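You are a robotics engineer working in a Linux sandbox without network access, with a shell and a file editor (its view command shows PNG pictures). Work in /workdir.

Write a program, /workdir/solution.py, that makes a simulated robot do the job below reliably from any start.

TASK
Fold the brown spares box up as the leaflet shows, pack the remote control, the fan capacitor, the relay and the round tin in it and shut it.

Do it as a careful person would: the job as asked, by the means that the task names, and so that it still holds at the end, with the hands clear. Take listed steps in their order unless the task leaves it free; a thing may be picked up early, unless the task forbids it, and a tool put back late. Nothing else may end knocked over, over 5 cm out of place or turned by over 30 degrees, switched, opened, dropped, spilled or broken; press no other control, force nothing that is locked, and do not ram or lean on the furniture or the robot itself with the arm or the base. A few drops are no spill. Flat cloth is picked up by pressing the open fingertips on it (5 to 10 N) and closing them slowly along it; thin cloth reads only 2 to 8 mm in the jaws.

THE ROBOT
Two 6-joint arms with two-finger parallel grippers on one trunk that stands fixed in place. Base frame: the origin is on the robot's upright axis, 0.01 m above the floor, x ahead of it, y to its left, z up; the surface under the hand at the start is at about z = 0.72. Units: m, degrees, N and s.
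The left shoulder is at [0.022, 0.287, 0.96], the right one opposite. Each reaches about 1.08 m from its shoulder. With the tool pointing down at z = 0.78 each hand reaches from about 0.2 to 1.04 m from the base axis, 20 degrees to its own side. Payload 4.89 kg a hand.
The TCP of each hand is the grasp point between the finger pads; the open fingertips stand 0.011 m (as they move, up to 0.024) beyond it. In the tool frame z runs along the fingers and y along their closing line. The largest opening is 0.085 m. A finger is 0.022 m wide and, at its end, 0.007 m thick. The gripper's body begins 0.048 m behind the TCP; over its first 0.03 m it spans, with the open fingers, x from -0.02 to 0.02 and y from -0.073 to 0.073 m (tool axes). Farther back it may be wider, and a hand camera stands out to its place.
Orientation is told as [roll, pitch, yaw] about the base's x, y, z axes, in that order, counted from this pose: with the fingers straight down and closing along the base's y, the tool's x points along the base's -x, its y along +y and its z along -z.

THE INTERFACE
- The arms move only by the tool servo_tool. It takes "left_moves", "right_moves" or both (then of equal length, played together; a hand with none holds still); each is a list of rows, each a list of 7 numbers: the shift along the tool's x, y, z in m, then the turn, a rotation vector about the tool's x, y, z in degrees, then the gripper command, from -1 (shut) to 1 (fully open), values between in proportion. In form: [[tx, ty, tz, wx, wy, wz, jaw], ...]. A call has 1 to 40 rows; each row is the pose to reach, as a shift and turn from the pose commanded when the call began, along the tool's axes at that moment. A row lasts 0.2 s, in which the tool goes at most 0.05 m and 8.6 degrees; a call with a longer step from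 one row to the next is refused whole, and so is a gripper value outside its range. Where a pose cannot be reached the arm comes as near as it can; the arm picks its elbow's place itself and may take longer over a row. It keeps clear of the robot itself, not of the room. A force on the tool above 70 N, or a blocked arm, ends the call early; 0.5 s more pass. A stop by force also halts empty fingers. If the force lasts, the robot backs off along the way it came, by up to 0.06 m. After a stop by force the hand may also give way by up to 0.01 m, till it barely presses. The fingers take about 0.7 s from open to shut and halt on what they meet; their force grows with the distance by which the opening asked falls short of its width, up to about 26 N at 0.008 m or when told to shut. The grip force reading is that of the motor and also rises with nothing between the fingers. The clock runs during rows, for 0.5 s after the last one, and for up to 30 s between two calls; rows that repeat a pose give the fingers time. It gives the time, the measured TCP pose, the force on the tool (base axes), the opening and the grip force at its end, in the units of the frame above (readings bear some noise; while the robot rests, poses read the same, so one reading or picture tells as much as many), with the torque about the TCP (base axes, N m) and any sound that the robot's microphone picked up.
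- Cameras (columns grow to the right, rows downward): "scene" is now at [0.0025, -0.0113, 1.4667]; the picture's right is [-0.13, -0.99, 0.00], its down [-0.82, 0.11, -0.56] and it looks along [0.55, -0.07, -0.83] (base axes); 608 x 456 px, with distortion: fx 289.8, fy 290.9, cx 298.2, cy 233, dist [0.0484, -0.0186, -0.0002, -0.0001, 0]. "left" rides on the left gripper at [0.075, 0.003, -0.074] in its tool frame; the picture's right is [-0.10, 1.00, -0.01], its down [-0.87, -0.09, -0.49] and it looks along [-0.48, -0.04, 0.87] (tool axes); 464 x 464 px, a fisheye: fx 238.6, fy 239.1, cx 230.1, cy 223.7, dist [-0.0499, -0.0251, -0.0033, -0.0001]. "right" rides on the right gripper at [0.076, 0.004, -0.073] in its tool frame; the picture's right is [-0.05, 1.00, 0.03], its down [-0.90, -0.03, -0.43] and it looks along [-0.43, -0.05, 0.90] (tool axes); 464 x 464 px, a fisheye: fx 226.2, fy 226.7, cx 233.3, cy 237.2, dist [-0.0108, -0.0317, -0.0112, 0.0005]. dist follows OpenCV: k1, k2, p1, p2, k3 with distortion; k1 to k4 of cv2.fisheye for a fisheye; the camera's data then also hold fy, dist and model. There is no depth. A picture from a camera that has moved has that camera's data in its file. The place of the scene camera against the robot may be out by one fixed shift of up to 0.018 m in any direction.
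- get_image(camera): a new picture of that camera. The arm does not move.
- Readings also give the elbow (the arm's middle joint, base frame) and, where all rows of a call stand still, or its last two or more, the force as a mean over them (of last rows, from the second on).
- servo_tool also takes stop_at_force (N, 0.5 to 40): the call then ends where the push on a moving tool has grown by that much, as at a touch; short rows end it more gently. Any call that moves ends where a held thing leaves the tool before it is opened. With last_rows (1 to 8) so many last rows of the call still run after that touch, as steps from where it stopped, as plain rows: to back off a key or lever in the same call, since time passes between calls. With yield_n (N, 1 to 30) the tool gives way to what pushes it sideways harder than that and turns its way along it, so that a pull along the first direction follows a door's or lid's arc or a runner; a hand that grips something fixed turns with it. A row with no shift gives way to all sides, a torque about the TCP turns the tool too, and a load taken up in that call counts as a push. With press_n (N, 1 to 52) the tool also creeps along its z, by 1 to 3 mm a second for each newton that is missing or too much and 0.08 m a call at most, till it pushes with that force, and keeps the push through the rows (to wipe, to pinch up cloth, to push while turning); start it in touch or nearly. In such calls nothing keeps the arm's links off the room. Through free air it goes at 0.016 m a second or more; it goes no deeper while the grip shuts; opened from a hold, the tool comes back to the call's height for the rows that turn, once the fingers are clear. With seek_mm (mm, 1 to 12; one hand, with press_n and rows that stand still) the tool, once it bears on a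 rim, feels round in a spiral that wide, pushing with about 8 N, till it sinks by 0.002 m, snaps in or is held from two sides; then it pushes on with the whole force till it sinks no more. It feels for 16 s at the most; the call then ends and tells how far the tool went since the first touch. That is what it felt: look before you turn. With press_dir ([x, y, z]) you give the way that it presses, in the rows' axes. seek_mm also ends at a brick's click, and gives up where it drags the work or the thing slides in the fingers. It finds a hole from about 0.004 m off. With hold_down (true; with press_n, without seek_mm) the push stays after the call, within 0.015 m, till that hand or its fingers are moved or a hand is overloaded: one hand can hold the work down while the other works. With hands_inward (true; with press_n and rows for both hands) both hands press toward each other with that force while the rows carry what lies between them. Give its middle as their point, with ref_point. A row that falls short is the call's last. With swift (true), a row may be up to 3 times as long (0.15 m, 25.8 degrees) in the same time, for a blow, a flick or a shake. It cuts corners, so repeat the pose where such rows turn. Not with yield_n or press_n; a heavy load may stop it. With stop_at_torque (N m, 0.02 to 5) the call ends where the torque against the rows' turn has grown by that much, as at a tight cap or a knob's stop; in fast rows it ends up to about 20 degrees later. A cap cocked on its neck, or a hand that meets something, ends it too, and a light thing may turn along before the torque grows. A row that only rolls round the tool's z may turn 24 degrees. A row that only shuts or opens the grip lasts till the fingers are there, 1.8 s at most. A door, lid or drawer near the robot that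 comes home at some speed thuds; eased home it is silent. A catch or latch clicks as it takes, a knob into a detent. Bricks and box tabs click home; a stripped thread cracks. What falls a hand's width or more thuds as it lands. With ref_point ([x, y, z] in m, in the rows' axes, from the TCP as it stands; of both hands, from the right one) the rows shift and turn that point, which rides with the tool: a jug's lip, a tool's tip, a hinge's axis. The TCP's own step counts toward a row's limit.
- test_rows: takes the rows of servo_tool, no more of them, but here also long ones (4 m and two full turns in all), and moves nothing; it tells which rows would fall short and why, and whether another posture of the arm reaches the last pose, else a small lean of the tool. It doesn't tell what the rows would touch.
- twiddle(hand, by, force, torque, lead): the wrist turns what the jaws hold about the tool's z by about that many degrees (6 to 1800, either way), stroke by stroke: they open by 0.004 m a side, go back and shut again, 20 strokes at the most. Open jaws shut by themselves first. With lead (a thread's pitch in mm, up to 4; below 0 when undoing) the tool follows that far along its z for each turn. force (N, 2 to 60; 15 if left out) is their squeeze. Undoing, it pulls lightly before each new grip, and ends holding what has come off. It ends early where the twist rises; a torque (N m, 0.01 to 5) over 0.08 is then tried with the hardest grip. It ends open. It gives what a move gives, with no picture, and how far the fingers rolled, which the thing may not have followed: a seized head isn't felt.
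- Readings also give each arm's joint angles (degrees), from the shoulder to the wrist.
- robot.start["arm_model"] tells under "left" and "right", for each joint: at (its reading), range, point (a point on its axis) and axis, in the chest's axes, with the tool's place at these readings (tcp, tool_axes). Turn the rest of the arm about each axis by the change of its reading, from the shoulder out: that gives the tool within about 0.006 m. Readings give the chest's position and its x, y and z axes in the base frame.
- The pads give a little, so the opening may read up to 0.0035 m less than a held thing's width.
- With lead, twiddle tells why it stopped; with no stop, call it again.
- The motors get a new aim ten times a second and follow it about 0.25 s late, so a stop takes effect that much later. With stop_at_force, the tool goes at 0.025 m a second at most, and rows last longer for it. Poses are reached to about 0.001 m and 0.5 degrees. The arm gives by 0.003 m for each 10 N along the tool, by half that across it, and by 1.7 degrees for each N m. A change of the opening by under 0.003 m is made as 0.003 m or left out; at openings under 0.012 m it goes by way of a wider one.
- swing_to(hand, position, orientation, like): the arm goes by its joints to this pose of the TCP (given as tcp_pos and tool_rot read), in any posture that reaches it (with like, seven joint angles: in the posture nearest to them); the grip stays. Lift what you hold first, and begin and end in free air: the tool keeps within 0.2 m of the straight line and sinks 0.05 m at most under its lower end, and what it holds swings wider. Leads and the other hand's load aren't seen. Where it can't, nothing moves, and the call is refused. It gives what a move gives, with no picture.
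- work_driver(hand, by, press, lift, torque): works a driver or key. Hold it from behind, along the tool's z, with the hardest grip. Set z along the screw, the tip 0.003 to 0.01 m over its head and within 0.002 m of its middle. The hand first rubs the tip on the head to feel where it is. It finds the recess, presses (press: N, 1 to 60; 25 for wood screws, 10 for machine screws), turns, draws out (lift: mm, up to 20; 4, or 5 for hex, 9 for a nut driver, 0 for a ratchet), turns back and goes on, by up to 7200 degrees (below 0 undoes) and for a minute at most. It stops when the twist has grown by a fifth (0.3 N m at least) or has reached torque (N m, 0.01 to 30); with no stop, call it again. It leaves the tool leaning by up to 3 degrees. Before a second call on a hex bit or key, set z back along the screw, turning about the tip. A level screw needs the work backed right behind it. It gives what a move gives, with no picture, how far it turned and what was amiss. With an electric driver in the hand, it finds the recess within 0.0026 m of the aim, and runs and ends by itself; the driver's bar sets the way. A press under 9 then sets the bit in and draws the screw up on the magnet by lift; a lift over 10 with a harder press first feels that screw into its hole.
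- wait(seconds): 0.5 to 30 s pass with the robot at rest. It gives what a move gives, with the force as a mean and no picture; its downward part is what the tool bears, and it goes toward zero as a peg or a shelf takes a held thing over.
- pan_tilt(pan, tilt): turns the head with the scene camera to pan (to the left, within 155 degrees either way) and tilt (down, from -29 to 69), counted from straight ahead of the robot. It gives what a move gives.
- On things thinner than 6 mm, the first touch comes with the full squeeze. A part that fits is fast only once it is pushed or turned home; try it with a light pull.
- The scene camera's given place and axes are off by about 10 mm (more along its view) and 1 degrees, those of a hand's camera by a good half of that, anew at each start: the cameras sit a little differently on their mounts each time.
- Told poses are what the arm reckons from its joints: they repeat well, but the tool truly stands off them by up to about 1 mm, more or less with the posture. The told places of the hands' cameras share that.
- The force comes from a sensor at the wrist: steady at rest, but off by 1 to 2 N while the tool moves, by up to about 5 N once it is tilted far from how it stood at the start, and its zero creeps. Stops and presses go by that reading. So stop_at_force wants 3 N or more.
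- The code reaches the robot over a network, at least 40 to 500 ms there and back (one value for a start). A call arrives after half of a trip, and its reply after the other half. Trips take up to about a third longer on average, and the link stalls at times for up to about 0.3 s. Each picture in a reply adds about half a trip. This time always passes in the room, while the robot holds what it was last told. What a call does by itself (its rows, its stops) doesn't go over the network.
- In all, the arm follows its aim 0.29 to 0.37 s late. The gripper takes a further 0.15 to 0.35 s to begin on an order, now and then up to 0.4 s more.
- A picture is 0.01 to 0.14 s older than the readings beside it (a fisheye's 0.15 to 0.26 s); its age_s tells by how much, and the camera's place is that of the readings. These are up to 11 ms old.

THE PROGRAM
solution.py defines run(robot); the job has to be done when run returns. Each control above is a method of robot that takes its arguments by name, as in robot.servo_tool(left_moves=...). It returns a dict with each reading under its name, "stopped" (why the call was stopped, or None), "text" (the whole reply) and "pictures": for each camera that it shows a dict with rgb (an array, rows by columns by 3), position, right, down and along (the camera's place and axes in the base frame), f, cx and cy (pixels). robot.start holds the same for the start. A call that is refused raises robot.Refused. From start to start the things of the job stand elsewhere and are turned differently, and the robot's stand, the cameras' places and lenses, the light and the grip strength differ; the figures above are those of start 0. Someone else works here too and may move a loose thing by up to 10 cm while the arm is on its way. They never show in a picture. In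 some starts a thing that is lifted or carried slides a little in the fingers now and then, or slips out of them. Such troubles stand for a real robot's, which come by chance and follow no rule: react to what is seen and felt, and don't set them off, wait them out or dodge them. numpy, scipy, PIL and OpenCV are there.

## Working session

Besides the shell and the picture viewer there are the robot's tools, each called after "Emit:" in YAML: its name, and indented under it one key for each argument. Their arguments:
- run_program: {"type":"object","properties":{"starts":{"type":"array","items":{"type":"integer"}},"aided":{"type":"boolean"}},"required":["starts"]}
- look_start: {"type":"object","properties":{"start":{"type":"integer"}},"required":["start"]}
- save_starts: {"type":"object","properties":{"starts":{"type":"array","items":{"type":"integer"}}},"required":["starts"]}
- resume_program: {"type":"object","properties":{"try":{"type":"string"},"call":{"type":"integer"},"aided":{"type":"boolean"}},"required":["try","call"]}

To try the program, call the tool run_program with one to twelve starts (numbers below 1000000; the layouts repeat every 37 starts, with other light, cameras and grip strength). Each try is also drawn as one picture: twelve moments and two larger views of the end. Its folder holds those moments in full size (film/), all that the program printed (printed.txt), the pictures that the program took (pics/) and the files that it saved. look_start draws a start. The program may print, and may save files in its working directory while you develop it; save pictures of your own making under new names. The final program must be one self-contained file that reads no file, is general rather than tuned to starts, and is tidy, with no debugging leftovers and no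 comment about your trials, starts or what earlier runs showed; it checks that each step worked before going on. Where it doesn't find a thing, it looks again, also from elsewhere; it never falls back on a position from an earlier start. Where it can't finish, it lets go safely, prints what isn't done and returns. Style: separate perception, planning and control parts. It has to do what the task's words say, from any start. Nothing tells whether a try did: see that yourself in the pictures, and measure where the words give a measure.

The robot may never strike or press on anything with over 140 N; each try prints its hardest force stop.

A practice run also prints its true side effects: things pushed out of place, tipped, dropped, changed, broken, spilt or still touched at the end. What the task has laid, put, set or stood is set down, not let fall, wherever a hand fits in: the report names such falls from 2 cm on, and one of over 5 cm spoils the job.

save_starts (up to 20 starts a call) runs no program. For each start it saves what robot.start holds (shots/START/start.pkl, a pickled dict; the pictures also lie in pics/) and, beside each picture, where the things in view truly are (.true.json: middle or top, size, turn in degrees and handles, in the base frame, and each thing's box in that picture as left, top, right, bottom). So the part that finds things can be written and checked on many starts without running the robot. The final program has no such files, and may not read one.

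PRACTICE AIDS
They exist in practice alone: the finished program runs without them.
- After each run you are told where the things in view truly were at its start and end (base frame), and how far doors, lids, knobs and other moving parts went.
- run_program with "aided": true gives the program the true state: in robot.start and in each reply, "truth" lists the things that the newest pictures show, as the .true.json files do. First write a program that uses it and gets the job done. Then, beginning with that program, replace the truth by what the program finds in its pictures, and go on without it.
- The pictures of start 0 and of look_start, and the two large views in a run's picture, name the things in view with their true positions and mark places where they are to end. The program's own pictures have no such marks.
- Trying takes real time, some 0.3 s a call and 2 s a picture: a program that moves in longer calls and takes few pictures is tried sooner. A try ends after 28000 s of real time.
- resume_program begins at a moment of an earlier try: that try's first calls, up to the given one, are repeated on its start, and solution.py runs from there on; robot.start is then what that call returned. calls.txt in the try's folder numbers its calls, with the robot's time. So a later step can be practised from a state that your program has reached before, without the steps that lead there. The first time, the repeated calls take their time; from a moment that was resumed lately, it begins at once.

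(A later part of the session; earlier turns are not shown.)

View /workdir/start0/pics/000_scene.png

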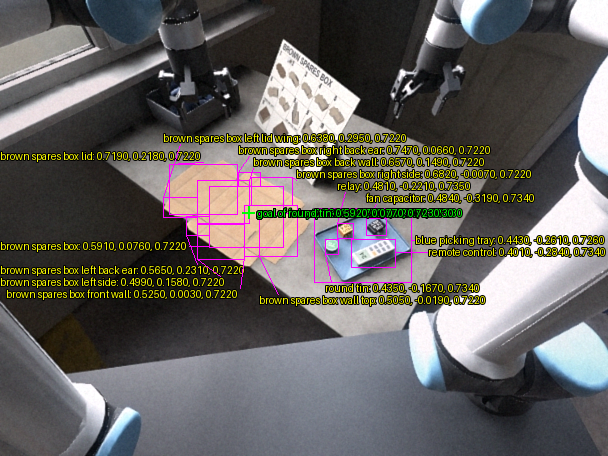

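```bash
cd /workdir && for n in 019 020; do d=$(ls -d runs/${n}_*); echo "=== $d"; awk '/^def run\(/{p=1} p' $d/solution.py; done; for n in 019 020 021 025 027 031 033 034 036 038; do d=$(ls -d runs/${n}_*); echo "=== $d"; cat $(find $d -name log.txt) | grep -v '^  hop\|^  sweep' | sed -E 's/ t=[0-9]+\/[0-9]+//; s/ +/ /g' | cut -c1-190; done
```

```text
=== runs/019_start6
def run(robot):
    A=Arms(robot); A.log('start')
    for h in H:
        for sg in (1,-1):
            p,R,w=A.cmd[h]; L=[(p,R@rot('z',sg*a),w) for a in [40,80]+list(range(120,196,2))]
            r=robot.test_rows(**{h+'_moves':rows(A,h,L)}); print(h,sg,A.last[h+'_joint angles'],{k:v for k,v in r.items()})
    for l,r in (((0,0,0),(90,0,0)),((0,10,180),(-60,50,-90)),((90,25,150),(0,40,-110)),((-60,30,120),(30,20,-60))):
        A.go(glide(A,'left',A.cmd['left'],W((-20,110,120),O(*l))),glide(A,'right',A.cmd['right'],W((0,-130,120),O(*r))))
        for h in H: print(body(A,h,A.cmd[h])[1],A.last[h+'_joint angles'])
        for dx,dz in ((20,0),(90,0),(-60,0),(20,70)):
            L=[up(A.cmd['left'],dz,dx,-k*7-70) for k in range(40)]
            t=robot.test_rows(left_moves=rows(A,'left',L))['text']; m=re.search(r'rows? (\d+)',t)
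            print(dx,dz,t[:200])
            if m:
                k=min(39,int(m.group(1))-1); S=body(A,'left',L[k])[2];T=body(A,'right',A.cmd['right'])[2]
                D=np.linalg.norm(S[:,None,:3]-T[None,:,:3],axis=2)-S[:,None,3]-T[None,:,3]
                print('   gap',D.min(),np.unravel_index(D.argmin(),D.shape))
        for h,d in (('left',(8,0)),('right',(0,8))):
            L=[up(A.cmd[h],-100 if h=='left' else 0,d[0]*k+(0 if h=='left' else 250),d[1]*k) for k in range(5,45)]
            t=robot.test_rows(**{h+'_moves':rows(A,h,L)})['text']; m=re.search(r'rows? (\d+)',t); print(t[:300])
            if m: k=min(39,int(m.group(1))-1); print('   reach',body(A,h,L[k-1])[:2],body(A,h,L[k])[:2])
=== runs/020_start6
def run(robot):
    A=Arms(robot); A.log('start')
    side2(A,'left',-1,0,O(0))
    hold(A,'right',(20,-45),O(-90,50,-90)); rebase(A)
    side(A,'left',1,20,O(0,10,180)); rebase(A)
    mv(A,'right',up(A.cmd['right'],60))
    hold(A,'left',(0,45),O(-30,25,150),W((130,-110,90),O(-90,25,-90))); rebase(A)
    A.pic('right'); A.pic('left'); A.pic('right'); wait(A,.5)
    for n,sx in (('RFE',1),('LFE',-1)):
        Rh=O(-90,25,-90); ang=now(A); q=(sx*122,-110)
        hop(A,right=touch(n,{**ang,n:-15},q,Rh))
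        sweep(A,'right',n,ang,q,Rh,range(0,91,10),0,0)
        sweep(A,'right',n,ang,q,Rh,range(100,141,10),6,60)
    mv(A,'right',up(A.cmd['right'],80)); A.pic('right')
=== runs/019_start6
start L[-137.6 73.9 256.9] F[0. 0. 0.] R[ 204.3 -421.4 247.2] F[0. 0. 0.] box[0. 0. 0.] 0.0 tilt0 
left 1 [-1.6, 14.1, 0.0, 96.8, 110.8, 90.1, -1.6] {'stopped': None, 'text': 'left hand would fall short: row 32, 33 (row 32: joint 6 at its end (1 is at the shoulder); short by 0.002 m and 4
left -1 [-1.6, 14.1, 0.0, 96.8, 110.8, 90.1, -1.6] {'stopped': None, 'text': 'left hand would fall short: row 34 (row 34: joint 6 at its end (1 is at the shoulder); short by 0.001 m and 4.0 
right 1 [-1.3, 15.6, 0.0, 96.3, 111.8, 90.0, -1.3] {'stopped': None, 'text': 'right hand would fall short: row 33, 34 (row 33: joint 6 at its end (1 is at the shoulder); short by 0.002 m and
right -1 [-1.3, 15.6, 0.0, 96.3, 111.8, 90.0, -1.3] {'stopped': None, 'text': 'right hand would fall short: row 32, 33 (row 32: joint 6 at its end (1 is at the shoulder); short by 0.002 m an
[ 1.6 36.6 0. 82.8 119.4 90. 35.5] [1.7, 36.7, 0.0, 82.7, 119.1, 90.0, 35.4]
[ 29.4 41.3 0. 74.5 115.8 90. 85.5] [29.5, 41.4, 0.0, 74.2, 115.4, 90.2, 85.6]
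20 0 left hand would fall short: row 14, 15, 16, 17, 18, 19, 20, 21, 22, 23, 24, 25, 26, 27, 28, 29, 30, 31, 32, 33, 34, 35, 36, 37, 38, 39, 40 (row 14: the arm would meet the other arm; sho
 gap -35.7766844648725 (np.int64(171), np.int64(164))
90 0 left hand would fall short: row 10, 11, 12, 13, 14, 15, 16, 17, 18, 19, 20, 21, 22, 23, 24, 25, 26, 27, 28, 29, 30, 31, 32, 33, 34, 35, 36, 37, 38, 39, 40 (row 10: the arm would meet th
 gap -13.94629423672064 (np.int64(172), np.int64(164))
-60 0 left hand would fall short: row 23, 24, 25, 26, 27, 28, 29, 30, 31, 32, 33, 34, 35, 36, 37, 38, 39, 40 (row 23: the arm would meet the other arm; short by 0.006 m and 0.0 degrees; no c
 gap -46.33030833446047 (np.int64(164), np.int64(171))
20 70 left hand would fall short: row 11, 12, 13, 14, 15, 16, 17, 18, 19, 20, 21, 22, 23, 24, 25, 26, 27, 28, 29, 30, 31, 32, 33, 34, 35, 36, 37, 38, 39, 40 (row 11: the arm would meet the o
 gap -31.901983231477708 (np.int64(171), np.int64(166))
left hand would fall short: row 26, 27, 28, 29, 30, 31, 32, 33, 34, 35, 36, 37, 38, 39, 40 (row 26: joint 3 at its end (1 is at the shoulder); short by 0.009 m and 0.0 degrees; no clear post
 reach (np.float64(-2.188489734415043), array([ 9.4, 86.6, 0. , 0. , 86.6, 90. , 43.3])) (np.float64(-9.942502830089552), array([ 9.6, 86.6, 0. , 0. , 86.6, 90. , 43.5]))
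right hand would fall short: row 6, 7, 8, 9, 10, 11, 12, 13, 14, 15, 16, 17, 18, 19, 20, 21, 22, 23, 24, 25, 26, 27, 28, 29, 30, 31, 32, 33, 34, 35, 36, 37, 38, 39, 40 (row 6: joint 3 at its
 reach (np.float64(1.1258275959955881), array([17.3, 76.6, 0. , 6. , 82.6, 90. , 73.4])) (np.float64(-5.7470912202749105), array([17.7, 79.6, 0. , 0. , 79.6, 90. , 73.8]))
[ -0.6 33. 0. 92.1 133.4 84.4 101.5] [-0.6, 33.0, 0.0, 92.3, 133.7, 84.3, 101.6]
[ 19.7 39.8 0. 110.8 194.5 63. 49.1] [19.7, 39.6, 0.0, 110.9, 194.1, 63.1, 49.1]
20 0 left hand would fall short: row 38, 39, 40 (row 38: the arm would meet the other arm; short by 0.006 m and 0.0 degrees; no clear posture reaches the last pose from here; it does with th
 gap -38.694388831304636 (np.int64(155), np.int64(164))
90 0 every row is in reach
-60 0 left hand would fall short: row 38, 39, 40 (row 38: the arm would meet the other arm; short by 0.003 m and 0.0 degrees; no clear posture reaches the last pose from here; it does with t
 gap -27.618811095510928 (np.int64(171), np.int64(166))
20 70 every row is in reach
left hand would fall short: row 31, 32, 33, 34, 35, 36, 37, 38, 39, 40 (row 31: joint 3 at its end (1 is at the shoulder); short by 0.004 m and 0.0 degrees; no clear posture reaches the last
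 reach (np.float64(3.5455987958551987), array([ 9.3, 82.8, 0. , 10.7, 102.6, 85.9, 111.3])) (np.float64(-4.217337112024893), array([ 9.5, 88. , 0. , 0. , 97.1, 85.9, 111.5]))
right hand would fall short: row 30, 31, 32, 33, 34, 35, 36, 37, 38, 39, 40 (row 30: joint 3 at its end (1 is at the shoulder); short by 0.009 m and 0.0 degrees; no clear posture reaches the
 reach (np.float64(-1.3601572465144045), array([ 16.9, 91. , 0. , 0. , 133.7, 61. , 46.7])) (np.float64(-8.48110868044455), array([ 17.2, 91. , 0. , 0. , 133.8, 61.2, 47. ]))
[ -7.4 32.4 0. 97.1 138. 66.4 139.5] [-7.3, 32.5, 0.0, 97.0, 138.1, 66.5, 139.3]
[ 27.3 36.6 0. 107.7 184. 84.4 43.6] [27.3, 36.5, 0.0, 107.7, 183.6, 84.4, 43.7]
20 0 every row is in reach
90 0 every row is in reach
-60 0 every row is in reach
20 70 left hand would fall short: row 38, 39, 40 (row 38: the arm would meet the other arm; short by 0.006 m and 0.0 degrees; no clear posture reaches the last pose from here; it does with t
 gap -41.07320107520522 (np.int64(40), np.int64(167))
left hand would fall short: row 35, 36, 37, 38, 39, 40 (row 35: joint 3 at its end (1 is at the shoulder); short by 0.004 m and 0.0 degrees; no clear posture reaches the last pose from here)
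 reach (np.float64(3.2455697226814664), array([ 5.6, 85.1, 0. , 10.2, 109.1, 68.9, 153.2])) (np.float64(-4.395277102296745), array([ 5.8, 90. , 0. , 0. , 103.8, 69. , 153.4]))
right hand would fall short: row 29, 30, 31, 32, 33, 34, 35, 36, 37, 38, 39, 40 (row 29: joint 3 at its end (1 is at the shoulder); short by 0.008 m and 0.0 degrees; no clear posture reaches
 reach (np.float64(-0.33780307428889955), array([ 21.2, 88.3, 0. , 0. , 127.4, 80.5, 38.8])) (np.float64(-7.62772311260062), array([ 21.5, 88.3, 0. , 0. , 127.4, 80.7, 39.1]))
 !! ['left hand out of reach, approached as far as the arm can: row 7 (row 7: joint 6 at its end (1 is at the shoulder); short by 0.003 m and 8.0 degrees)']
ABORT L[-20.9 111. 119.9] F[-1. -1.3 0.7] R[ -0. -129.7 119.5] F[ 0.3 -0.8 -1.2] box[0. 0. 0.] 0.0 tilt0 
=== runs/020_start6
start L[-177.2 -0.5 38.9] F[ 0.4 -0.4 -0.1] R[ 48.2 -30.6 7.7] F[ 8.5 -3.8 23.1] box[0. 0. 0.] 0.0 tilt0 LS=21.4
to140 L[-71.8 -0.3 35.2] F[-5.2 0.6 2.5] R[ 48.1 -30.5 7.7] F[ 7.8 -3.2 22.6] box[0. 0. 0.] 0.0 tilt0 LS=137.9 LFE=-6.0 LBE=-5.9
rel L[-142. -0.4 17.9] F[0.7 0.2 0.2] R[ 47.9 -30.5 7.7] F[ 7.7 -3.3 22.9] box[0. 0. 0.] 0.0 tilt0 LS=81.0 LFE=-0.8 LBE=-0.8
hold L[-142.3 -0.5 18.3] F[ 0. -0.2 0.5] R[ 14.1 -44.8 10.3] F[-3.8 -6.3 41.5] box[-2.9 -0.1 0. ] -0.4 tilt0 LS=80.9 LFE=-0.8 LBE=-0.8
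edge L[159.5 20.6 3.2] F[18.8 0.2 0.8] R[ 16.9 -44.4 10.3] F[-4. -5.4 42.3] box[-0.7 -0. 0. ] 0.4 tilt0 LS=80.9 RS=1.8 LFE=-0.8
arc L[154.5 20.9 22. ] F[15.1 1. 1.8] R[ 16.9 -44.2 10.3] F[-4.2 -5.3 42. ] box[-1. 0.3 0. ] 0.6 tilt0 LS=80.9 RS=23.0 LFE=-0.8
arc L[139.1 19.5 35.1] F[ 0.2 -0.5 0.1] R[ 16.9 -44.2 10.4] F[-4.3 -5.2 41.9] box[-1. 0.3 0. ] 0.6 tilt0 LS=80.9 RS=7.8 LFE=-0.8
rel L[164.5 19.9 10.4] F[-0. -0.5 0.5] R[ 16.8 -44.1 10.4] F[-4.4 -5.1 41.8] box[-1. 0.3 0. ] 0.6 tilt0 LS=80.9 RS=7.8 LFE=-0.8
to140 L[71. 19.9 35.4] F[ 0.2 -0.2 0.3] R[ 17.4 -44.6 10.4] F[-3.9 -4.9 41.4] box[0. 0. 0.] 0.0 tilt0 LS=80.9 RS=10.4 LFE=-0.8 LBE=-0.8
 !! ['stopped in row 18 (left hand): the force on the tool passed its limit at 75 N (the readings are from after the stop); the commanded pose is now the measured one']
ABORT L[237.6 22. 0.7] F[ 3.8 -0.7 7.4] R[ 18.7 -44.2 10.8] F[-2.3 -1.9 6.3] box[1.6 1.1 0. ] 0.0 tilt0 LS=80.9 RS=10.4 LFE=-0.8 LBE=-0.8
=== runs/021_start6
start L[-139.3 -1.5 18.3] F[ 0. -0.2 0.5] R[ 17.2 -44.7 10.4] F[-3.7 -6.3 41.5] box[0. 0. 0.] 0.0 tilt0 LS=80.9 LFE=-0.8 LBE=-0.8
edge L[159.2 21.5 1.6] F[18.6 1. 0.6] R[ 16.8 -44.6 10.4] F[-4.6 -6.1 42.2] box[-0.7 -0. 0. ] 0.4 tilt0 LS=80.9 RS=0.4 LFE=-0.8
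arc L[155. 21.9 20.3] F[18.8 1.5 2.8] R[ 16.6 -44.5 10.3] F[-4.5 -5.8 42.1] box[-1. 0.3 0. ] 0.6 tilt0 LS=80.9 RS=21.3 LFE=-0.8
rel L[165.5 21.2 2.7] F[-0.7 -0.2 0.6] R[ 16.7 -44.4 10.4] F[-4.5 -6.1 42.3] box[-1. 0.3 0. ] 0.6 tilt0 LS=80.9 RS=5.3 LFE=-0.8
edge L[159.2 21.3 1.3] F[16.4 0. 1.8] R[ 16.7 -44.4 10.3] F[-5. -5.4 42.4] box[-1. 0.3 0. ] 0.6 tilt0 LS=80.9 RS=5.4 LFE=-0.8
arc L[135.1 21.2 37.6] F[ 6.6 -0.8 5.4] R[ 16.8 -44.4 10.3] F[-4.5 -4.8 41.7] box[-1. 0.3 0. ] 0.6 tilt0 LS=80.9 RS=59.5 LFE=-0.8
to140 L[72.6 21.5 35.2] F[ 5.6 -0.5 2.5] R[ 16.8 -44.4 10.3] F[-4.4 -4.9 41.7] box[-1. 0.3 0. ] 0.6 tilt0 LS=80.9 RS=136.8 LFE=-0.8 RFE=-3.9 RBE=-3.8
rel L[128.8 21.5 31.1] F[-0.8 -0.7 0. ] R[ 16.8 -44.2 10.3] F[-4.5 -4.7 41.8] box[-1. 0.3 0. ] 0.6 tilt0 LS=80.9 RS=80.4 LFE=-0.8 RFE=-0.9 RBE=-0.9
hold L[ 0.2 46.1 6.2] F[-5. -4.8 22.1] R[ 129.7 -108.6 69.4] F[ 0.5 -0.4 -0.5] box[0. 0. 0.] 0.0 tilt0 LS=80.9 RS=80.4 RFE=-0.9 LBE=-0.8 RBE=-0.9
to90 L[-0.1 47.6 6.1] F[-5.1 -1.4 21.8] R[ 59. -79.6 11.4] F[ 1.5 -1.5 -0.4] box[-1.9 1.6 0. ] -1.7 tilt0 LS=80.9 RS=86.9 RFE=90.8 LBE=-0.8 RBE=-0.9
to140 L[ 0.2 47.7 6.1] F[-4.7 -1.2 20.8] R[ 64.9 -43.9 9.5] F[-0.2 -0.8 0.3] box[-1.7 1.7 0. ] -1.7 tilt0 LS=80.9 RS=79.7 RFE=146.2 LBE=-0.8 RBE=-0.9
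rel L[ 0.5 47.7 6.1] F[-4.1 -1.1 20.6] R[ 71.2 -100.3 10. ] F[-0.2 0.7 -0.3] box[-1.6 1.6 0. ] -1.6 tilt0 LS=80.9 RS=78.1 RFE=86.3 LBE=-0.8 RBE=-0.9
to90 L[ 1.5 47.8 6.5] F[ 1.6 0.7 19.2] R[-58.2 -79.6 12. ] F[ 0.6 -1.5 -0.7] box[1.7 2.9 0. ] -0.2 tilt0 LS=86.7 RS=78.1 LFE=86.3 RFE=86.3 LBE=-0.8 RBE=-0.9
to140 L[ 1.4 47.8 6.5] F[ 1.5 1. 19.5] R[-64.2 -43.1 10.6] F[ 1.7 -0.4 0. ] box[1.7 2.9 0. ] -0.2 tilt0 LS=81.4 RS=78.1 LFE=141.9 RFE=86.3 LBE=-0.8 RBE=-0.9
rel L[ 1.4 47.6 6.5] F[ 0.7 0.5 19.3] R[ -70.9 -100.1 10.9] F[ 1.3 0.6 -1. ] box[1.5 2.7 0. ] -0.4 tilt0 LS=78.0 RS=78.1 LFE=83.3 LBE=-0.8 RBE=-0.9
=== runs/025_start6
start L[-0.2 45.1 6.4] F[ 0.7 0.5 19. ] R[ -71.2 -100.7 91.1] F[ 0.2 0.8 -1.3] box[0. 0. 0.] 0.0 tilt0 LS=78.0 RS=78.1 LFE=83.3 LBE=-0.8 RBE=-0.9
edge R[ 0.5 -193.6 -0.1] F[ -0.3 -11.9 6.7] box[0. 0. 0.] 0.0 tilt0 LS=78.0 RS=78.1 LFE=83.2 RFE=86.3 LBE=-0.8 RBE=-0.9
arc R[ 0.7 -175.5 55.9] F[-0.7 -6.6 1.2] box[0.5 0.6 0. ] 0.1 tilt0 LS=78.0 RS=78.1 LFE=83.2 RFE=86.3 FW=17.7 WT=14.2 IW=13.0 LBE=-0.8 RBE=-0.9
rel R[ 0.1 -198.1 3.2] F[1. 0.7 0.1] box[0.4 0.8 0. ] 0.3 tilt0 LS=78.0 RS=78.1 LFE=83.2 FW=4.4 WT=1.0 IW=1.1 LBE=-0.8 RBE=-0.9
edge R[ 0.3 -192.9 -0.1] F[ 0.8 -9.3 6.2] box[0.5 0.6 0. ] 0.1 tilt0 LS=78.0 RS=78.1 LFE=83.2 RFE=86.3 FW=4.3 WT=1.0 IW=1.1 LBE=-0.8 RBE=-0.9
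scoop R[ -0.4 -179.9 16. ] F[ 1.3 -0.5 -2.9] box[0.3 1. 0. ] 0.4 tilt0 LS=78.0 RS=78.1 LFE=83.2 FW=11.7 WT=4.2 IW=3.6 LBE=-0.8 RBE=-0.9
in R[ 0.3 -168.2 26.5] F[ 2.4 -2.7 -3.4] box[0.3 1. 0. ] 0.4 tilt0 LS=78.0 RS=78.1 LFE=83.2 RFE=86.3 FW=17.5 WT=7.7 IW=6.7 LBE=-0.8 RBE=-0.9
in R[ 0.6 -155.2 34.6] F[ 1.1 -0.9 -3.6] box[0.4 0.8 0. ] 0.3 tilt0 LS=78.0 RS=78.1 LFE=83.2 RFE=86.3 FW=24.8 WT=8.5 IW=7.4 LBE=-0.8 RBE=-0.9
arc R[ 0.3 -115.5 68.4] F[-0. -2.4 -1.5] box[0.5 0.6 0. ] 0.1 tilt0 LS=78.0 RS=78.1 LFE=83.2 RFE=86.3 FW=60.7 WT=6.8 IW=5.7 LBE=-0.8 RBE=-0.9
up R[ 0.8 -80.8 32.4] F[ 1.5 -4.1 0.1] box[0.4 0.8 0. ] 0.3 tilt0 LS=77.4 RS=78.1 LFE=89.3 RFE=89.3 FW=88.8 WT=-0.5 IW=1.1 LBE=-0.8 RBE=-0.9
up R[ 0.8 -79.5 32.2] F[ 0.1 -5.9 1.3] box[0.4 0.8 0. ] 0.3 tilt0 LS=77.4 RS=78.1 LFE=90.3 RFE=90.4 FW=90.5 WT=-0.5 IW=1.1 LBE=-0.8 RBE=-0.9
rel R[ 0.1 -139.4 25.8] F[ 0.8 -0.1 -1.6] box[0.4 0.8 0. ] 0.3 tilt0 LS=77.4 RS=78.1 LFE=83.3 RFE=86.3 FW=50.6 WT=-0.5 IW=1.1 LBE=-0.8 RBE=-0.9
rel R[ 0.3 -205.8 49.6] F[ 0.7 0.1 -1.6] box[0.4 0.8 0. ] 0.3 tilt0 LS=77.4 RS=78.1 LFE=83.2 FW=50.6 WT=-0.5 IW=1.1 LBE=-0.8 RBE=-0.9
=== runs/027_start6
start L[-0.3 45.2 6.3] F[-0.5 2.2 19. ] R[ -1.4 -206.4 49.7] F[ 0.7 0.1 -1.6] box[0. 0. 0.] -0.0 tilt0 LS=77.4 RS=78.1 LFE=83.2 FW=50.6 WT=-0.5 IW=1.1 LBE=-0.8 RBE=-0.9
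up R[ 0.5 -104.5 82.3] F[ 1.1 -0.4 -1.5] box[-0.2 -0.1 0. ] 0.0 tilt0 LS=77.1 RS=78.0 LFE=88.9 RFE=89.0 FW=87.5 WT=3.4 IW=2.8 LBE=-0.8 RBE=-0.9
b30 R[ 1. -80.8 79.6] F[ 1.2 -3.1 2.1] box[-0.2 -0.1 0. ] 0.0 tilt0 LS=77.0 RS=77.9 LFE=105.6 RFE=106.7 FW=93.6 WT=11.1 IW=9.4 LBE=-0.8 RBE=-0.9
b60 R[ 0.9 -61.3 64.4] F[ 0.5 -1.7 3.4] box[-0.2 -0.1 0. ] 0.0 tilt0 LS=76.8 RS=77.6 LFE=111.2 RFE=114.0 FW=94.6 WT=37.3 IW=13.5 LBE=-0.8 RBE=-0.9
b90 R[ 0.9 -52.7 49. ] F[ 1.1 -2.1 10. ] box[-0.3 -0.2 0. ] 0.1 tilt0 LS=79.9 RS=79.8 LFE=115.1 RFE=115.2 FW=94.1 WT=52.1 IW=25.2 LBE=-0.8 RBE=-0.9
reach 289 219 q7 -64 -114 gap 51
b105 w50.4/49.0 f7.2 R[ 0.9 -51. 45.2] F[ 0.2 -2.7 18. ] box[-0.3 -0.2 0. ] 0.1 tilt0 LS=81.3 RS=81.3 LFE=115.1 RFE=115.3 FW=93.6 WT=45.7 IW=40.7 LBE=-0.8 RBE=-0.9
reach 289 205 q7 -64 -115 gap 52
b120 w45.2/43.3 f10.8 R[ 0.8 -50.5 45.9] F[-1.8 -0.9 27.3] box[-0.3 -0.2 0. ] 0.1 tilt0 LS=82.2 RS=82.2 LFE=114.3 RFE=114.5 FW=92.9 WT=41.8 IW=49.4 LBE=-0.8 RBE=-0.9
reach 289 180 q7 -64 -115 gap 50
b135 w41.2/35.7 f20.9 R[ 0.8 -51.8 47.2] F[-2.2 1.8 33.2] box[-0.3 -0.2 0. ] 0.1 tilt0 LS=83.4 RS=83.4 LFE=112.2 RFE=112.4 FW=92.3 WT=31.2 IW=66.4 LBE=-0.8 RBE=-0.9
reach 289 152 q7 -64 -115 gap 48
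b150 w37.6/27.4 f32.0 R[ 0.9 -53.3 47.3] F[-2.3 3.1 40.1] box[-0.3 -0.2 0. ] 0.1 tilt0 LS=84.8 RS=84.8 LFE=108.9 RFE=109.1 FW=91.6 WT=20.0 IW=83.7 LBE=-0.8 RBE=-0.9
reach 289 123 q7 -64 -114 gap 45
 !! ['stopped in row 5 (right hand): the held thing left the tool; the commanded pose is now the measured one']
ABORT L[-0.2 45.5 6.9] F[-0.7 -0.5 2.5] R[ 0.6 -62.9 20.1] F[ 1.1 -2.1 0.9] box[0.1 0.6 0. ] 0.2 tilt0 LS=87.1 RS=87.1 LFE=89.5 RFE=89.5 FW=89.3 WT=51.7 IW=109.7 LBE=-0.8 RBE=-0.9
=== runs/031_start6
start w20.3 f3.9 L[-0.1 45. 6.9] F[-0.7 -0.5 2.5] R[ 0.2 -63.5 20.1] F[ 1.1 -2.1 0.9] box[0. 0. 0.] 0.0 tilt0 LS=87.1 RS=87.1 LFE=89.5 RFE=89.5 FW=89.3 WT=51.7 IW=109.7 LBE=-0.8 RBE=-0.9
sq w9.2 f32.8 L[-0.3 44.4 6.9] F[-0.9 -2.2 2.6] R[ -0.3 -68.6 19.8] F[ 1.7 1.6 -0.4] box[-0.2 0.3 0. ] -0.2 tilt0 LS=87.7 RS=87.7 LFE=90.0 RFE=90.0 FW=90.5 WT=58.2 IW=121.2 LBE=-0.8 RBE=-0.9
dn w9.2 f33.6 L[-63.9 -64.2 59.5] F[-4.6 -3.8 40.1] R[ 0.1 -68.3 19.5] F[3. 2.6 0.1] box[-0.2 0.3 0. ] -0.2 tilt0 LS=87.9 RS=87.9 LFE=90.0 RFE=90.0 FW=90.5 WT=59.9 IW=119.6 LBE=-0.8 RBE=-0.9
loosen w10.8 f1.4 L[-63.9 -64.2 58.4] F[-4.3 -3.1 38.2] R[ -0.8 -67.7 21.5] F[-0.3 1.9 -0.2] box[-0.1 0.2 0. ] -0.2 tilt0 LS=88.3 RS=88.3 LFE=89.6 RFE=89.6 FW=89.8 WT=69.8 IW=107.8 LBE=-0.8 
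loosen w13.7 f0.2 L[-63.8 -64.1 58.4] F[-4.1 -3.4 38. ] R[ -0.6 -68.1 20.7] F[ 0.7 -0.5 -0.6] box[-0.1 0.2 0. ] -0.2 tilt0 LS=88.3 RS=88.3 LFE=89.6 RFE=89.6 FW=89.8 WT=70.2 IW=107.5 LBE=-0.8
loosen w16.4 f0.0 L[-63.8 -64.1 58.4] F[-3.7 -3.2 37.9] R[ -0.1 -68. 20.2] F[ 0.8 -0.3 -0.5] box[-0.1 0.2 0. ] -0.2 tilt0 LS=88.3 RS=88.3 LFE=89.6 RFE=89.6 FW=89.8 WT=70.2 IW=107.4 LBE=-0.8 
up w15.7 f1.6 L[-64.4 -65. 94. ] F[-0.9 -1.3 0.4] R[ 0.3 -67.6 20.1] F[ 0.6 0. -0.3] box[-0.8 -2.3 0. ] -0.2 tilt0 LS=87.8 RS=87.8 LFE=89.6 RFE=89.6 FW=89.4 WT=61.4 IW=107.9 LBE=-0.8 RBE=-0.
open w30.8 f0.6 L[-64.4 -65.1 94. ] F[-0.4 -1.3 0.6] R[ 0.2 -67.3 21.4] F[0.6 0.8 1. ] box[-0.7 -6.1 0. ] -0.2 tilt0 LS=87.6 RS=87.6 LFE=89.4 RFE=89.4 FW=88.0 WT=54.0 IW=97.6 LBE=-0.8 RBE=-0
out w30.4 f0.1 L[-64.4 -65.1 93.8] F[-0.1 -1.6 0.8] R[ -0.1 -68.1 110.7] F[ 0.7 0.5 -0.2] box[ 3.1 -2. 0. ] 5.2 tilt0 LS=82.3 RS=81.7 LFE=84.1 RFE=86.5 FW=54.6 WT=38.7 IW=71.2 LBE=-0.8 RBE=-
=== runs/033_start6
start w10.8 f3.0 L[-63.4 -64.6 58.7] F[-4.3 -3.1 38.2] R[ -0.6 -68.1 21.5] F[-0.3 1.9 -0.2] box[0. 0. 0.] 0.0 tilt0 LS=88.3 RS=88.3 LFE=89.6 RFE=89.6 FW=89.8 WT=69.8 IW=107.8 LBE=-0.8 RBE=-0
loosen w13.7 f0.2 L[-63.3 -64.5 58.7] F[-3.9 -3.1 37.6] R[ 1. -68.5 13.4] F[ 0.3 -0.2 0.4] box[0. 0. 0.] 0.0 tilt0 LS=88.3 RS=88.3 LFE=89.6 RFE=89.6 FW=89.8 WT=70.2 IW=107.4 LBE=-0.8 RBE=-0.
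sq w9.2 f37.5 L[-63.3 -64.1 58.6] F[-3.5 -0. 37.5] R[ 0.2 -68.2 12.8] F[-1.1 0.1 0.4] box[-0.3 0.5 0. ] 0.1 tilt0 LS=88.4 RS=88.4 LFE=89.7 RFE=89.7 FW=90.1 WT=71.3 IW=108.9 LBE=-0.8 RBE=-0.9
 !! ['heard: click, click']
loosen w14.0 f0.0 L[-63.4 -63.7 56.7] F[-3.3 0.6 32.4] R[ 0.8 -68.2 13.2] F[0.2 0.5 0.1] box[-0.3 0.5 0. ] 0.1 tilt0 LS=89.1 RS=89.1 LFE=89.6 RFE=89.6 FW=89.6 WT=87.4 IW=92.2 LBE=-0.8 RBE=-0
sq w9.5 f38.3 L[-63.3 -63.6 56.6] F[-3.1 0.6 31.9] R[ 0.6 -68.4 13.8] F[-1.5 -1. 1.4] box[-0.3 0.5 0. ] 0.1 tilt0 LS=89.1 RS=89.1 LFE=89.6 RFE=89.6 FW=89.7 WT=88.3 IW=92.2 LBE=-0.8 RBE=-0.9
loosen w14.0 f0.0 L[-63.2 -63.5 56.4] F[-3.3 0.9 31.8] R[ 1.1 -68.1 13.2] F[ 0.3 -0.2 0.4] box[-0.3 0.5 0. ] 0.1 tilt0 LS=89.2 RS=89.2 LFE=89.6 RFE=89.6 FW=89.7 WT=89.6 IW=90.9 LBE=-0.8 RBE=
sq w9.2 f37.4 L[-63.2 -63.7 56.4] F[-3.5 0.8 32.2] R[ 0.6 -68.4 13.9] F[ 1.5 -0.3 -0.1] box[-0.3 0.5 0. ] 0.1 tilt0 LS=89.2 RS=89.2 LFE=89.6 RFE=89.6 FW=89.7 WT=90.0 IW=90.5 LBE=-0.8 RBE=-0.
loosen w14.0 f0.0 L[-63.2 -63.7 56.4] F[-3.1 0.5 32.2] R[ 1.4 -68.1 13.1] F[ 0.7 0.1 -0.3] box[-0.2 0.3 0. ] 0.2 tilt0 LS=89.2 RS=89.2 LFE=89.6 RFE=89.6 FW=89.6 WT=90.1 IW=90.4 LBE=-0.8 RBE=
up w14.0 f0.1 L[-63.2 -64.9 92.9] F[-0.5 -1.5 0.5] R[ 1.5 -67.8 12.7] F[ 1. -0.3 -0.1] box[-0.3 -0.2 0. ] 0.3 tilt0 LS=89.2 RS=89.2 LFE=89.6 RFE=89.6 FW=89.5 WT=89.5 IW=89.8 LBE=-0.8 RBE=-0.
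open w30.4 f0.1 L[-63.2 -64.9 92.7] F[-0.9 -1.2 0.3] R[ 1.6 -67.8 13.5] F[ 1.2 -0.1 -0.3] box[-0.3 -0.2 0. ] 0.3 tilt0 LS=89.2 RS=89.2 LFE=89.6 RFE=89.6 FW=89.5 WT=89.5 IW=89.8 LBE=-0.8 RBE=
out w30.1 f0.1 L[-63.2 -64.9 92.7] F[-0.4 -1.5 0.4] R[ 1.1 -67.8 104.4] F[0.7 0.7 0.1] box[-0.3 -0.2 0. ] 0.3 tilt0 LS=89.2 RS=89.2 LFE=89.6 RFE=89.6 FW=89.5 WT=89.5 IW=89.8 LBE=-0.8 RBE=-0.
=== runs/034_start6
start L[-63.2 -64.4 92.8] F[-0.9 -1.2 0.3] R[ 1.5 -67.7 13.6] F[ 1.2 -0.1 -0.3] box[0. 0. 0.] -0.0 tilt0 LS=89.2 RS=89.2 LFE=89.6 RFE=89.6 FW=89.5 WT=89.5 IW=89.8 LBE=-0.8 RBE=-0.9
reach 335 83 q7 -136 -162 gap 203
turned L[-149.7 150.1 120.3] F[-0.3 -1. 0.1] R[ 47.5 -49.1 16.3] F[ 0.5 -0.2 -0.5] box[-1.4 -0.5 1. ] 44.6 tilt0 LS=89.2 RS=89.2 LFE=89.6 RFE=89.6 FW=89.5 WT=89.2 IW=91.3 LID=0.4
hold L[ 1.7 211.8 120. ] F[-0.3 -0.2 0.1] R[-1. 5.2 8.3] F[-3.6 -1.5 16.5] box[0. 0.1 0. ] -0.0 tilt0 LS=89.2 RS=89.2 LFE=89.6 FW=89.5 WT=87.7 IW=91.5 LBE=-0.8 RBE=-0.8
to90 L[54.5 79.9 30.4] F[-1.1 1. 0.6] R[-0.9 5.2 8.3] F[-3.1 -1.5 16.8] box[0. 0. 0.] 0.0 tilt0 LS=89.2 RS=89.2 LFE=89.6 FW=89.5 WT=87.7 IW=91.5 RBE=90.1 RW=0.2
to155 L[69.1 35.1 30.4] F[-1.9 0.4 -0.3] R[-0.8 5.1 8.3] F[-3.1 -1.5 16.6] box[ 0.2 -0. 0. ] -0.1 tilt0 LS=89.2 RS=89.2 LFE=89.6 FW=89.5 WT=87.7 IW=91.5 LBE=-0.8 RBE=158.6 RW=0.2
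rel L[65.3 98.7 31.2] F[-0.7 -0.7 0.7] R[-0.7 5.1 8.3] F[-2.7 -1.1 16.5] box[ 0.4 -0.1 0. ] -0.1 tilt0 LS=89.2 RS=89.2 LFE=89.6 FW=89.5 WT=87.7 IW=91.5 RBE=92.8 RW=0.2
to90 L[-55.3 80.3 31.1] F[-1.3 0.6 0.5] R[-0.6 5.2 8.3] F[-2.6 -1.4 16.4] box[ 0.8 -0.1 0. ] -0.1 tilt0 LS=89.2 RS=89.2 LFE=89.6 FW=89.5 WT=87.7 IW=91.5 LBE=90.2 RBE=92.8
to155 L[-68.4 35.5 31. ] F[-0.3 0.4 0. ] R[-0.6 5.2 8.3] F[-2.6 -1.2 16.3] box[ 0.8 -0.1 0. ] -0.1 tilt0 LS=89.2 RS=89.2 LFE=89.6 FW=89.5 WT=87.7 IW=91.5 LBE=159.3 RBE=92.8
rel L[-64.9 97.9 31. ] F[-0.1 -0.4 0.5] R[-0.5 5.2 8.3] F[-1.9 -1.7 16.5] box[ 0.8 -0.1 0. ] -0.1 tilt0 LS=89.2 RS=89.2 LFE=89.6 FW=89.5 WT=87.7 IW=91.5 LBE=92.5 RBE=92.8
edge L[-92.3 282.4 -1.3] F[-0.7 0.5 -0.4] R[-1.1 5.5 8.2] F[-1.7 -0.9 16.1] box[0. 0. 0.] 0.0 tilt0 LS=89.2 RS=89.2 FW=89.5 WT=87.7 IW=91.5 LBE=92.5 RBE=92.8
a10 L[-92.5 279.2 29.3] F[-0.4 0.5 -0.4] R[-1.1 5.6 8.2] F[-1.6 -1.1 16. ] box[0. 0. 0.] 0.0 tilt0 LS=89.2 RS=89.2 FW=89.5 WT=87.7 IW=91.5 LBE=92.5 RBE=92.8
a24 L[-92.1 264.1 78.5] F[ 0.3 0.3 -0.4] R[-1. 5.6 8.2] F[-1.6 -1.1 16.1] box[0. 0. 0.] 0.0 tilt0 LS=89.2 RS=89.2 FW=89.5 WT=87.7 IW=91.5 LBE=92.5 RBE=92.8
a44 L[-91.6 224.1 138. ] F[-0.6 0.4 -0.2] R[-1. 5.6 8.2] F[-1.3 -0.8 16.4] box[0. 0. 0.] 0.0 tilt0 LS=89.2 RS=89.2 FW=89.5 WT=87.7 IW=91.5 LBE=92.5 RBE=92.8
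rel L[-114. 228.2 146.9] F[ 0.1 -0. -0.2] R[-1. 5.6 8.2] F[-1.5 -1.3 16.4] box[0. 0. 0.] 0.0 tilt0 LS=89.2 RS=89.2 FW=89.5 WT=87.7 IW=91.5 LBE=92.5 RBE=92.8
=== runs/036_start6
start L[ 0.2 211.3 120.1] F[-0.9 -0.6 0.1] R[ 0.6 -68.7 16.2] F[ 0.2 -0.4 -0.5] box[0. 0. 0.8] 0.0 tilt0 LS=89.2 RS=89.2 RFE=89.6 FW=89.5 WT=89.2 IW=91.3 LID=0.4
press L[ -0.2 211.3 119.6] F[-0.8 -0.5 -0.2] R[ 1.8 -68.2 14.3] F[ 0.7 -1.4 11.6] box[ 1.1 0.6 -0.2] 0.0 tilt0 LS=89.2 RS=89.2 RFE=89.6 FW=89.9 WT=89.2 IW=91.4
to40 L[ 79.4 109.2 31. ] F[ 0.2 0.4 -0.2] R[ 1.6 -67.9 14. ] F[ 0.3 -1.1 9.8] box[ 0.9 0.7 -0.2] 0.5 tilt0 LS=89.2 RS=89.2 RFE=89.6 FW=89.9 WT=89.2 IW=91.4 RBE=42.2 RW=0.2
to155 L[68.3 34.9 31.2] F[-1.6 0.3 -0.3] R[ 1.6 -67.9 13.9] F[ 1.3 -0.7 10.3] box[ 1. 0.8 -0.2] 0.1 tilt0 LS=89.2 RS=89.2 RFE=89.6 FW=89.8 WT=89.2 IW=91.4 RBE=158.0 RW=0.2
rel L[64.1 98.7 31.4] F[-1.5 -0.5 -0.1] R[ 1.8 -67.9 13.9] F[ 1.2 -0.6 9.9] box[ 1.2 0.8 -0.2] 0.0 tilt0 LS=89.2 RS=89.2 RFE=89.6 FW=89.8 WT=89.2 IW=91.4 RBE=90.6 RW=0.2
to40 L[-80.3 108.6 30.8] F[-2.2 0.4 0.2] R[ 2. -68. 13.7] F[ 0.8 0.4 11.2] box[ 1.6 0.7 -0.2] -0.0 tilt0 LS=89.2 RS=89.2 RFE=89.6 FW=89.7 WT=89.2 IW=91.4 LBE=39.7
to155 L[-68.8 35.7 30.8] F[0.5 0.6 0.6] R[ 1.6 -68.4 12.8] F[ 3.2 -1.1 6.8] box[-0.2 0. -0.2] 0.5 tilt0 LS=89.2 RS=89.2 RFE=89.6 FW=89.9 WT=89.2 IW=91.4 LBE=158.6 RBE=90.5
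rel L[-65.1 97.6 31.1] F[-0.1 -0.6 0.8] R[ 1.8 -68.1 12.3] F[ 0.9 -0.8 5.4] box[ 0.7 0.7 -0.2] 0.4 tilt0 LS=89.2 RS=89.2 RFE=89.6 FW=89.8 WT=89.2 IW=91.4 LBE=91.1
tilt L[-136.9 271.7 100.2] F[-0.7 -1.3 1.9] R[ 1.2 -70.6 16.8] F[ 1. -0.2 -1. ] box[-0.3 -0.7 13.8] 0.5 tilt8 LS=89.2 RS=89.2 RFE=89.6 FW=89.5 WT=89.2 IW=91.4 LBE=91.0 RBE=90.5
under L[-73.4 273.3 12. ] F[-5.7 4.6 2.1] R[ 3.1 -74. 16.7] F[ 5.2 -5.7 -0.8] box[ 4.3 -4.2 13.5] -1.7 tilt7 LS=89.2 RS=89.2 RFE=89.6 FW=89.5 WT=89.2 IW=91.4 LBE=91.0 LID=-0.2 LW=1.0
level L[-73.3 272.5 11.9] F[-3.7 2.2 1.7] R[ 2.4 -69.4 11.9] F[ 2.5 -3.4 5.4] box[ 4. -0.6 0.2] -1.9 tilt0 LS=89.2 RS=89.2 RFE=89.6 FW=90.0 WT=89.1 IW=91.4 LBE=91.0 LID=7.4 LW=5.7
 !! ['left hand out of reach, approached as far as the arm can: row 8 (row 8: joint 6 at its end (1 is at the shoulder); short by 0.016 m and 1.0 degrees)']
ABORT L[-59.7 266.9 61.6] F[-1.4 -0.4 0.7] R[ 1.7 -67.8 11.9] F[ 2.7 -1.7 3.2] box[3.1 1.3 1.5] -1.2 tilt1 LS=89.2 RS=89.2 RFE=89.9 FW=90.4 WT=89.0 IW=91.6 LBE=91.0 LID=10.9 LW=0.4
=== runs/038_start6
start L[-65.3 97.4 31.1] F[-0.1 -0.6 0.8] R[ 0.4 -68.8 12.3] F[ 0.9 -0.8 5.4] box[ 0. 0. -0.2] 0.0 tilt0 LS=89.2 RS=89.2 RFE=89.6 FW=89.8 WT=89.2 IW=91.4 LBE=91.1
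reach 526 87 q7 -167 -161 gap 275 reach 486 87 q7 -143 -161 gap 87
tilt L[-125.8 276.8 72.2] F[-0.7 -1.2 2.2] R[ 0.7 -70.8 12.7] F[2.2 1.4 2.6] box[ 0.1 -0.8 9.8] 0.2 tilt8 LS=89.2 RS=89.2 RFE=89.6 FW=89.5 WT=89.2 IW=91.4 LBE=91.0 RBE=90.5
under L[-65.1 276.5 12.3] F[-1.6 -0.9 1.7] R[ 0.3 -71. 12.8] F[0.5 0.3 3.1] box[-0.7 -1. 9.8] 0.1 tilt8 LS=89.2 RS=89.2 RFE=89.6 FW=89.5 WT=89.2 IW=91.4 LBE=91.0
level L[-65.5 276.6 12.6] F[-1.1 -0.6 1.1] R[ 0.6 -69. 11.9] F[-5.9 -5.2 26. ] box[ 0.3 -0.1 -0.2] -0.3 tilt0 LS=89.2 RS=89.2 RFE=89.6 FW=90.0 WT=89.2 IW=91.4 RBE=90.5 LID=5.5
a38 L[-65.7 244.3 112.8] F[-1.9 0.2 1.3] R[ 1.3 -68.6 11.4] F[-2.6 -3.5 27. ] box[1.1 0.3 0.8] -0.3 tilt1 LS=89.2 RS=89.2 RFE=89.9 FW=90.3 WT=89.2 IW=91.4 RBE=90.5 LID=12.5 FL=1.4
a68 L[-64.6 158.2 187.1] F[-0.6 -0.3 0.7] R[ 1.5 -68.4 11. ] F[-0.5 -2.9 23. ] box[1.2 0.5 0.8] -0.2 tilt1 LS=89.2 RS=89.2 RFE=89.9 FW=90.4 WT=89.2 IW=91.4 RBE=90.5 LID=11.6 FL=1.5
a98 L[-65.6 55.7 205.7] F[-0.8 -0.1 1.8] R[ 1.7 -68.3 10.8] F[ 0.8 -2. 24. ] box[1.5 0.5 0.5] -0.2 tilt1 LS=89.2 RS=89.2 RFE=89.8 FW=90.3 WT=89.2 IW=91.4 BW=89.6 LID=10.2 FL=1.5
rel L[-65.2 239.9 118.8] F[-0.6 -1.4 2.3] R[ 1.7 -68.3 9.8] F[ 2.4 -1.3 21.8] box[ 1.4 0.5 -0.2] -0.1 tilt0 LS=89.2 RS=89.2 RFE=89.6 FW=89.8 WT=89.2 IW=91.4 RBE=90.5 LID=0.4 FL=1.4
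 !! ["left hand out of reach, approached as far as the arm can: row 3 (row 3: the arm would meet the robot's body; short by 0.01 m and 0.0 degrees)"]
ABORT L[-154.8 240.3 118.3] F[-0.3 -1. 2.3] R[ 1.6 -68.1 9.6] F[ 1.6 -1.6 23. ] box[ 1.5 0.5 -0.2] -0.2 tilt0 LS=89.2 RS=89.2 RFE=89.6 FW=89.8 WT=89.2 IW=91.4 LBE=91.0 RBE=90.5 BW=42.2
```

```bash
cd /workdir && cat ov.py && python3 ov.py | cut -c1-170
```

```text
import numpy as np,cv2
from cam import *; from tr import *
import lib0
ims=[]
for s in range(37):
    T=truth(s); o,R=lib0.boxpose({'truth':list(T.values())})
    c=load(f'shots/{s}/pics/000_scene.png'); res=0.005
    im=ortho(c,[1.3,1.0,o[2]/1000],[0,-1,0],[-1,0,0],330,240,res)[:,:,::-1].copy()
    f=lambda p:(int((1000-p[1])/5),int((1300-p[0])/5))
    P=np.array([[-150,-127],[-98,-127],[-94,-185],[94,-185],[98,-127],[150,-127],[150,127],[139,229],[80,302],[-80,302],[-139,229],[-150,127]])
    cv2.polylines(im,[np.array([f(o[:2]+R[:2,:2]@p) for p in P])],True,(0,255,0))
    for b,col in (((60,420),(0,0,255)),((60,-420),(255,255,0))): cv2.circle(im,f(b),920//5,col)
    cv2.putText(im,str(s),(5,20),0,0.7,(0,255,255),2); ims.append(im)
    out=f'{s:2d} o={o.round()} '
    for b in ((60,420),(60,-420)):
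        q=R[:2,:2].T@(np.array(b)-o[:2]); out+=f' {q.round()} d={np.hypot(*q):.0f} a={np.degrees(np.arctan2(q[1],q[0]))%360:.0f} |'
    print(out)
ims+= [ims[0]*0]*(42-37)
cv2.imwrite('v/m.png',np.vstack([np.hstack(ims[i:i+6]) for i in range(0,42,6)]))
 0 o=[591.  76. 720.]  [-625. -100.] d=633 a=189 | [ -62. -724.] d=726 a=265 |
 1 o=[484. 466. 730.]  [-422.  -62.] d=427 a=188 | [-391. -901.] d=982 a=247 |
 2 o=[725. 167. 729.]  [-704. -105.] d=712 a=188 | [-293. -837.] d=887 a=251 |
 3 o=[702.  52. 728.]  [-677. -297.] d=739 a=204 | [  -2. -797.] d=797 a=270 |
 4 o=[845. 256. 730.]  [-790.  137.] d=802 a=170 | [-760. -703.] d=1035 a=223 |
 5 o=[746. 113. 721.]  [-688. -303.] d=751 a=204 | [ -65. -866.] d=869 a=266 |
 6 o=[706. 164. 723.]  [-679. -148.] d=695 a=192 | [-210. -845.] d=871 a=256 |
 7 o=[446. 588. 734.]  [-381. -179.] d=421 a=205 | [ -356. -1019.] d=1079 a=251 |
 8 o=[759.  44. 735.]  [-735. -300.] d=794 a=202 | [ -87. -835.] d=839 a=264 |
 9 o=[771. 213. 727.]  [-705. -226.] d=741 a=198 | [-235. -922.] d=952 a=256 |
10 o=[705.  37. 728.]  [-722. -204.] d=750 a=196 | [-113. -783.] d=791 a=262 |
11 o=[444. 523. 734.]  [-398.    2.] d=398 a=180 | [-619. -809.] d=1018 a=233 |
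12 o=[796.  81. 723.]  [-810.   37.] d=811 a=177 | [-493. -741.] d=890 a=236 |
13 o=[783. 168. 731.]  [-683. -346.] d=765 a=207 | [ -78. -929.] d=932 a=265 |
14 o=[807. 118. 732.]  [-762. -263.] d=806 a=199 | [-210. -896.] d=921 a=257 |
15 o=[754. 177. 738.]  [-643. -355.] d=735 a=209 | [ -17. -915.] d=915 a=269 |
16 o=[762.  37. 736.]  [-706. -376.] d=799 a=208 | [  -4. -838.] d=838 a=270 |
17 o=[745.  88. 733.]  [-761.   -2.] d=761 a=180 | [-393. -757.] d=853 a=243 |
18 o=[372. 468. 732.]  [-279. -147.] d=315 a=208 | [  -6. -941.] d=941 a=270 |
19 o=[644. 209. 733.]  [-525.  331.] d=620 a=148 | [-705. -490.] d=858 a=215 |
20 o=[512. 456. 735.]  [-441. -106.] d=453 a=193 | [-310. -935.] d=986 a=252 |
21 o=[670. 173. 735.]  [-609. -249.] d=658 a=202 | [ -22. -850.] d=851 a=269 |
22 o=[463. 501. 736.]  [-347. -219.] d=411 a=212 | [  -47. -1004.] d=1005 a=267 |
23 o=[733.  51. 724.]  [-754. -144.] d=768 a=191 | [-220. -792.] d=822 a=254 |
24 o=[756. 200. 737.]  [-631. -367.] d=730 a=210 | [ -10. -932.] d=932 a=269 |
25 o=[766.  51. 724.]  [-789. -107.] d=797 a=188 | [-304. -792.] d=849 a=249 |
26 o=[527. 258. 732.]  [-485.   96.] d=494 a=169 | [-370. -736.] d=823 a=243 |
27 o=[642.  61. 729.]  [-669.  142.] d=684 a=168 | [-386. -649.] d=755 a=239 |
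28 o=[765. 179. 733.]  [-672. -322.] d=745 a=206 | [ -83. -921.] d=925 a=265 |
29 o=[753. -35. 736.]  [-809. -183.] d=829 a=193 | [-205. -766.] d=793 a=255 |
30 o=[758. 235. 730.]  [-676. -253.] d=722 a=200 | [-190. -938.] d=957 a=259 |
31 o=[682. -24. 732.]  [-763.  -28.] d=764 a=182 | [-250. -693.] d=737 a=250 |
32 o=[705.  40. 728.]  [-679.  315.] d=749 a=155 | [-597. -521.] d=792 a=221 |
33 o=[507. 468. 739.]  [-448.  -44.] d=450 a=186 | [-456. -884.] d=994 a=243 |
34 o=[680. -73. 722.]  [-772.  176.] d=792 a=167 | [-409. -581.] d=711 a=235 |
35 o=[694. 153. 724.]  [-688.    3.] d=688 a=180 | [-364. -773.] d=854 a=245 |
36 o=[785. 169. 720.]  [-755.  134.] d=767 a=170 | [-623. -696.] d=934 a=228 |
```

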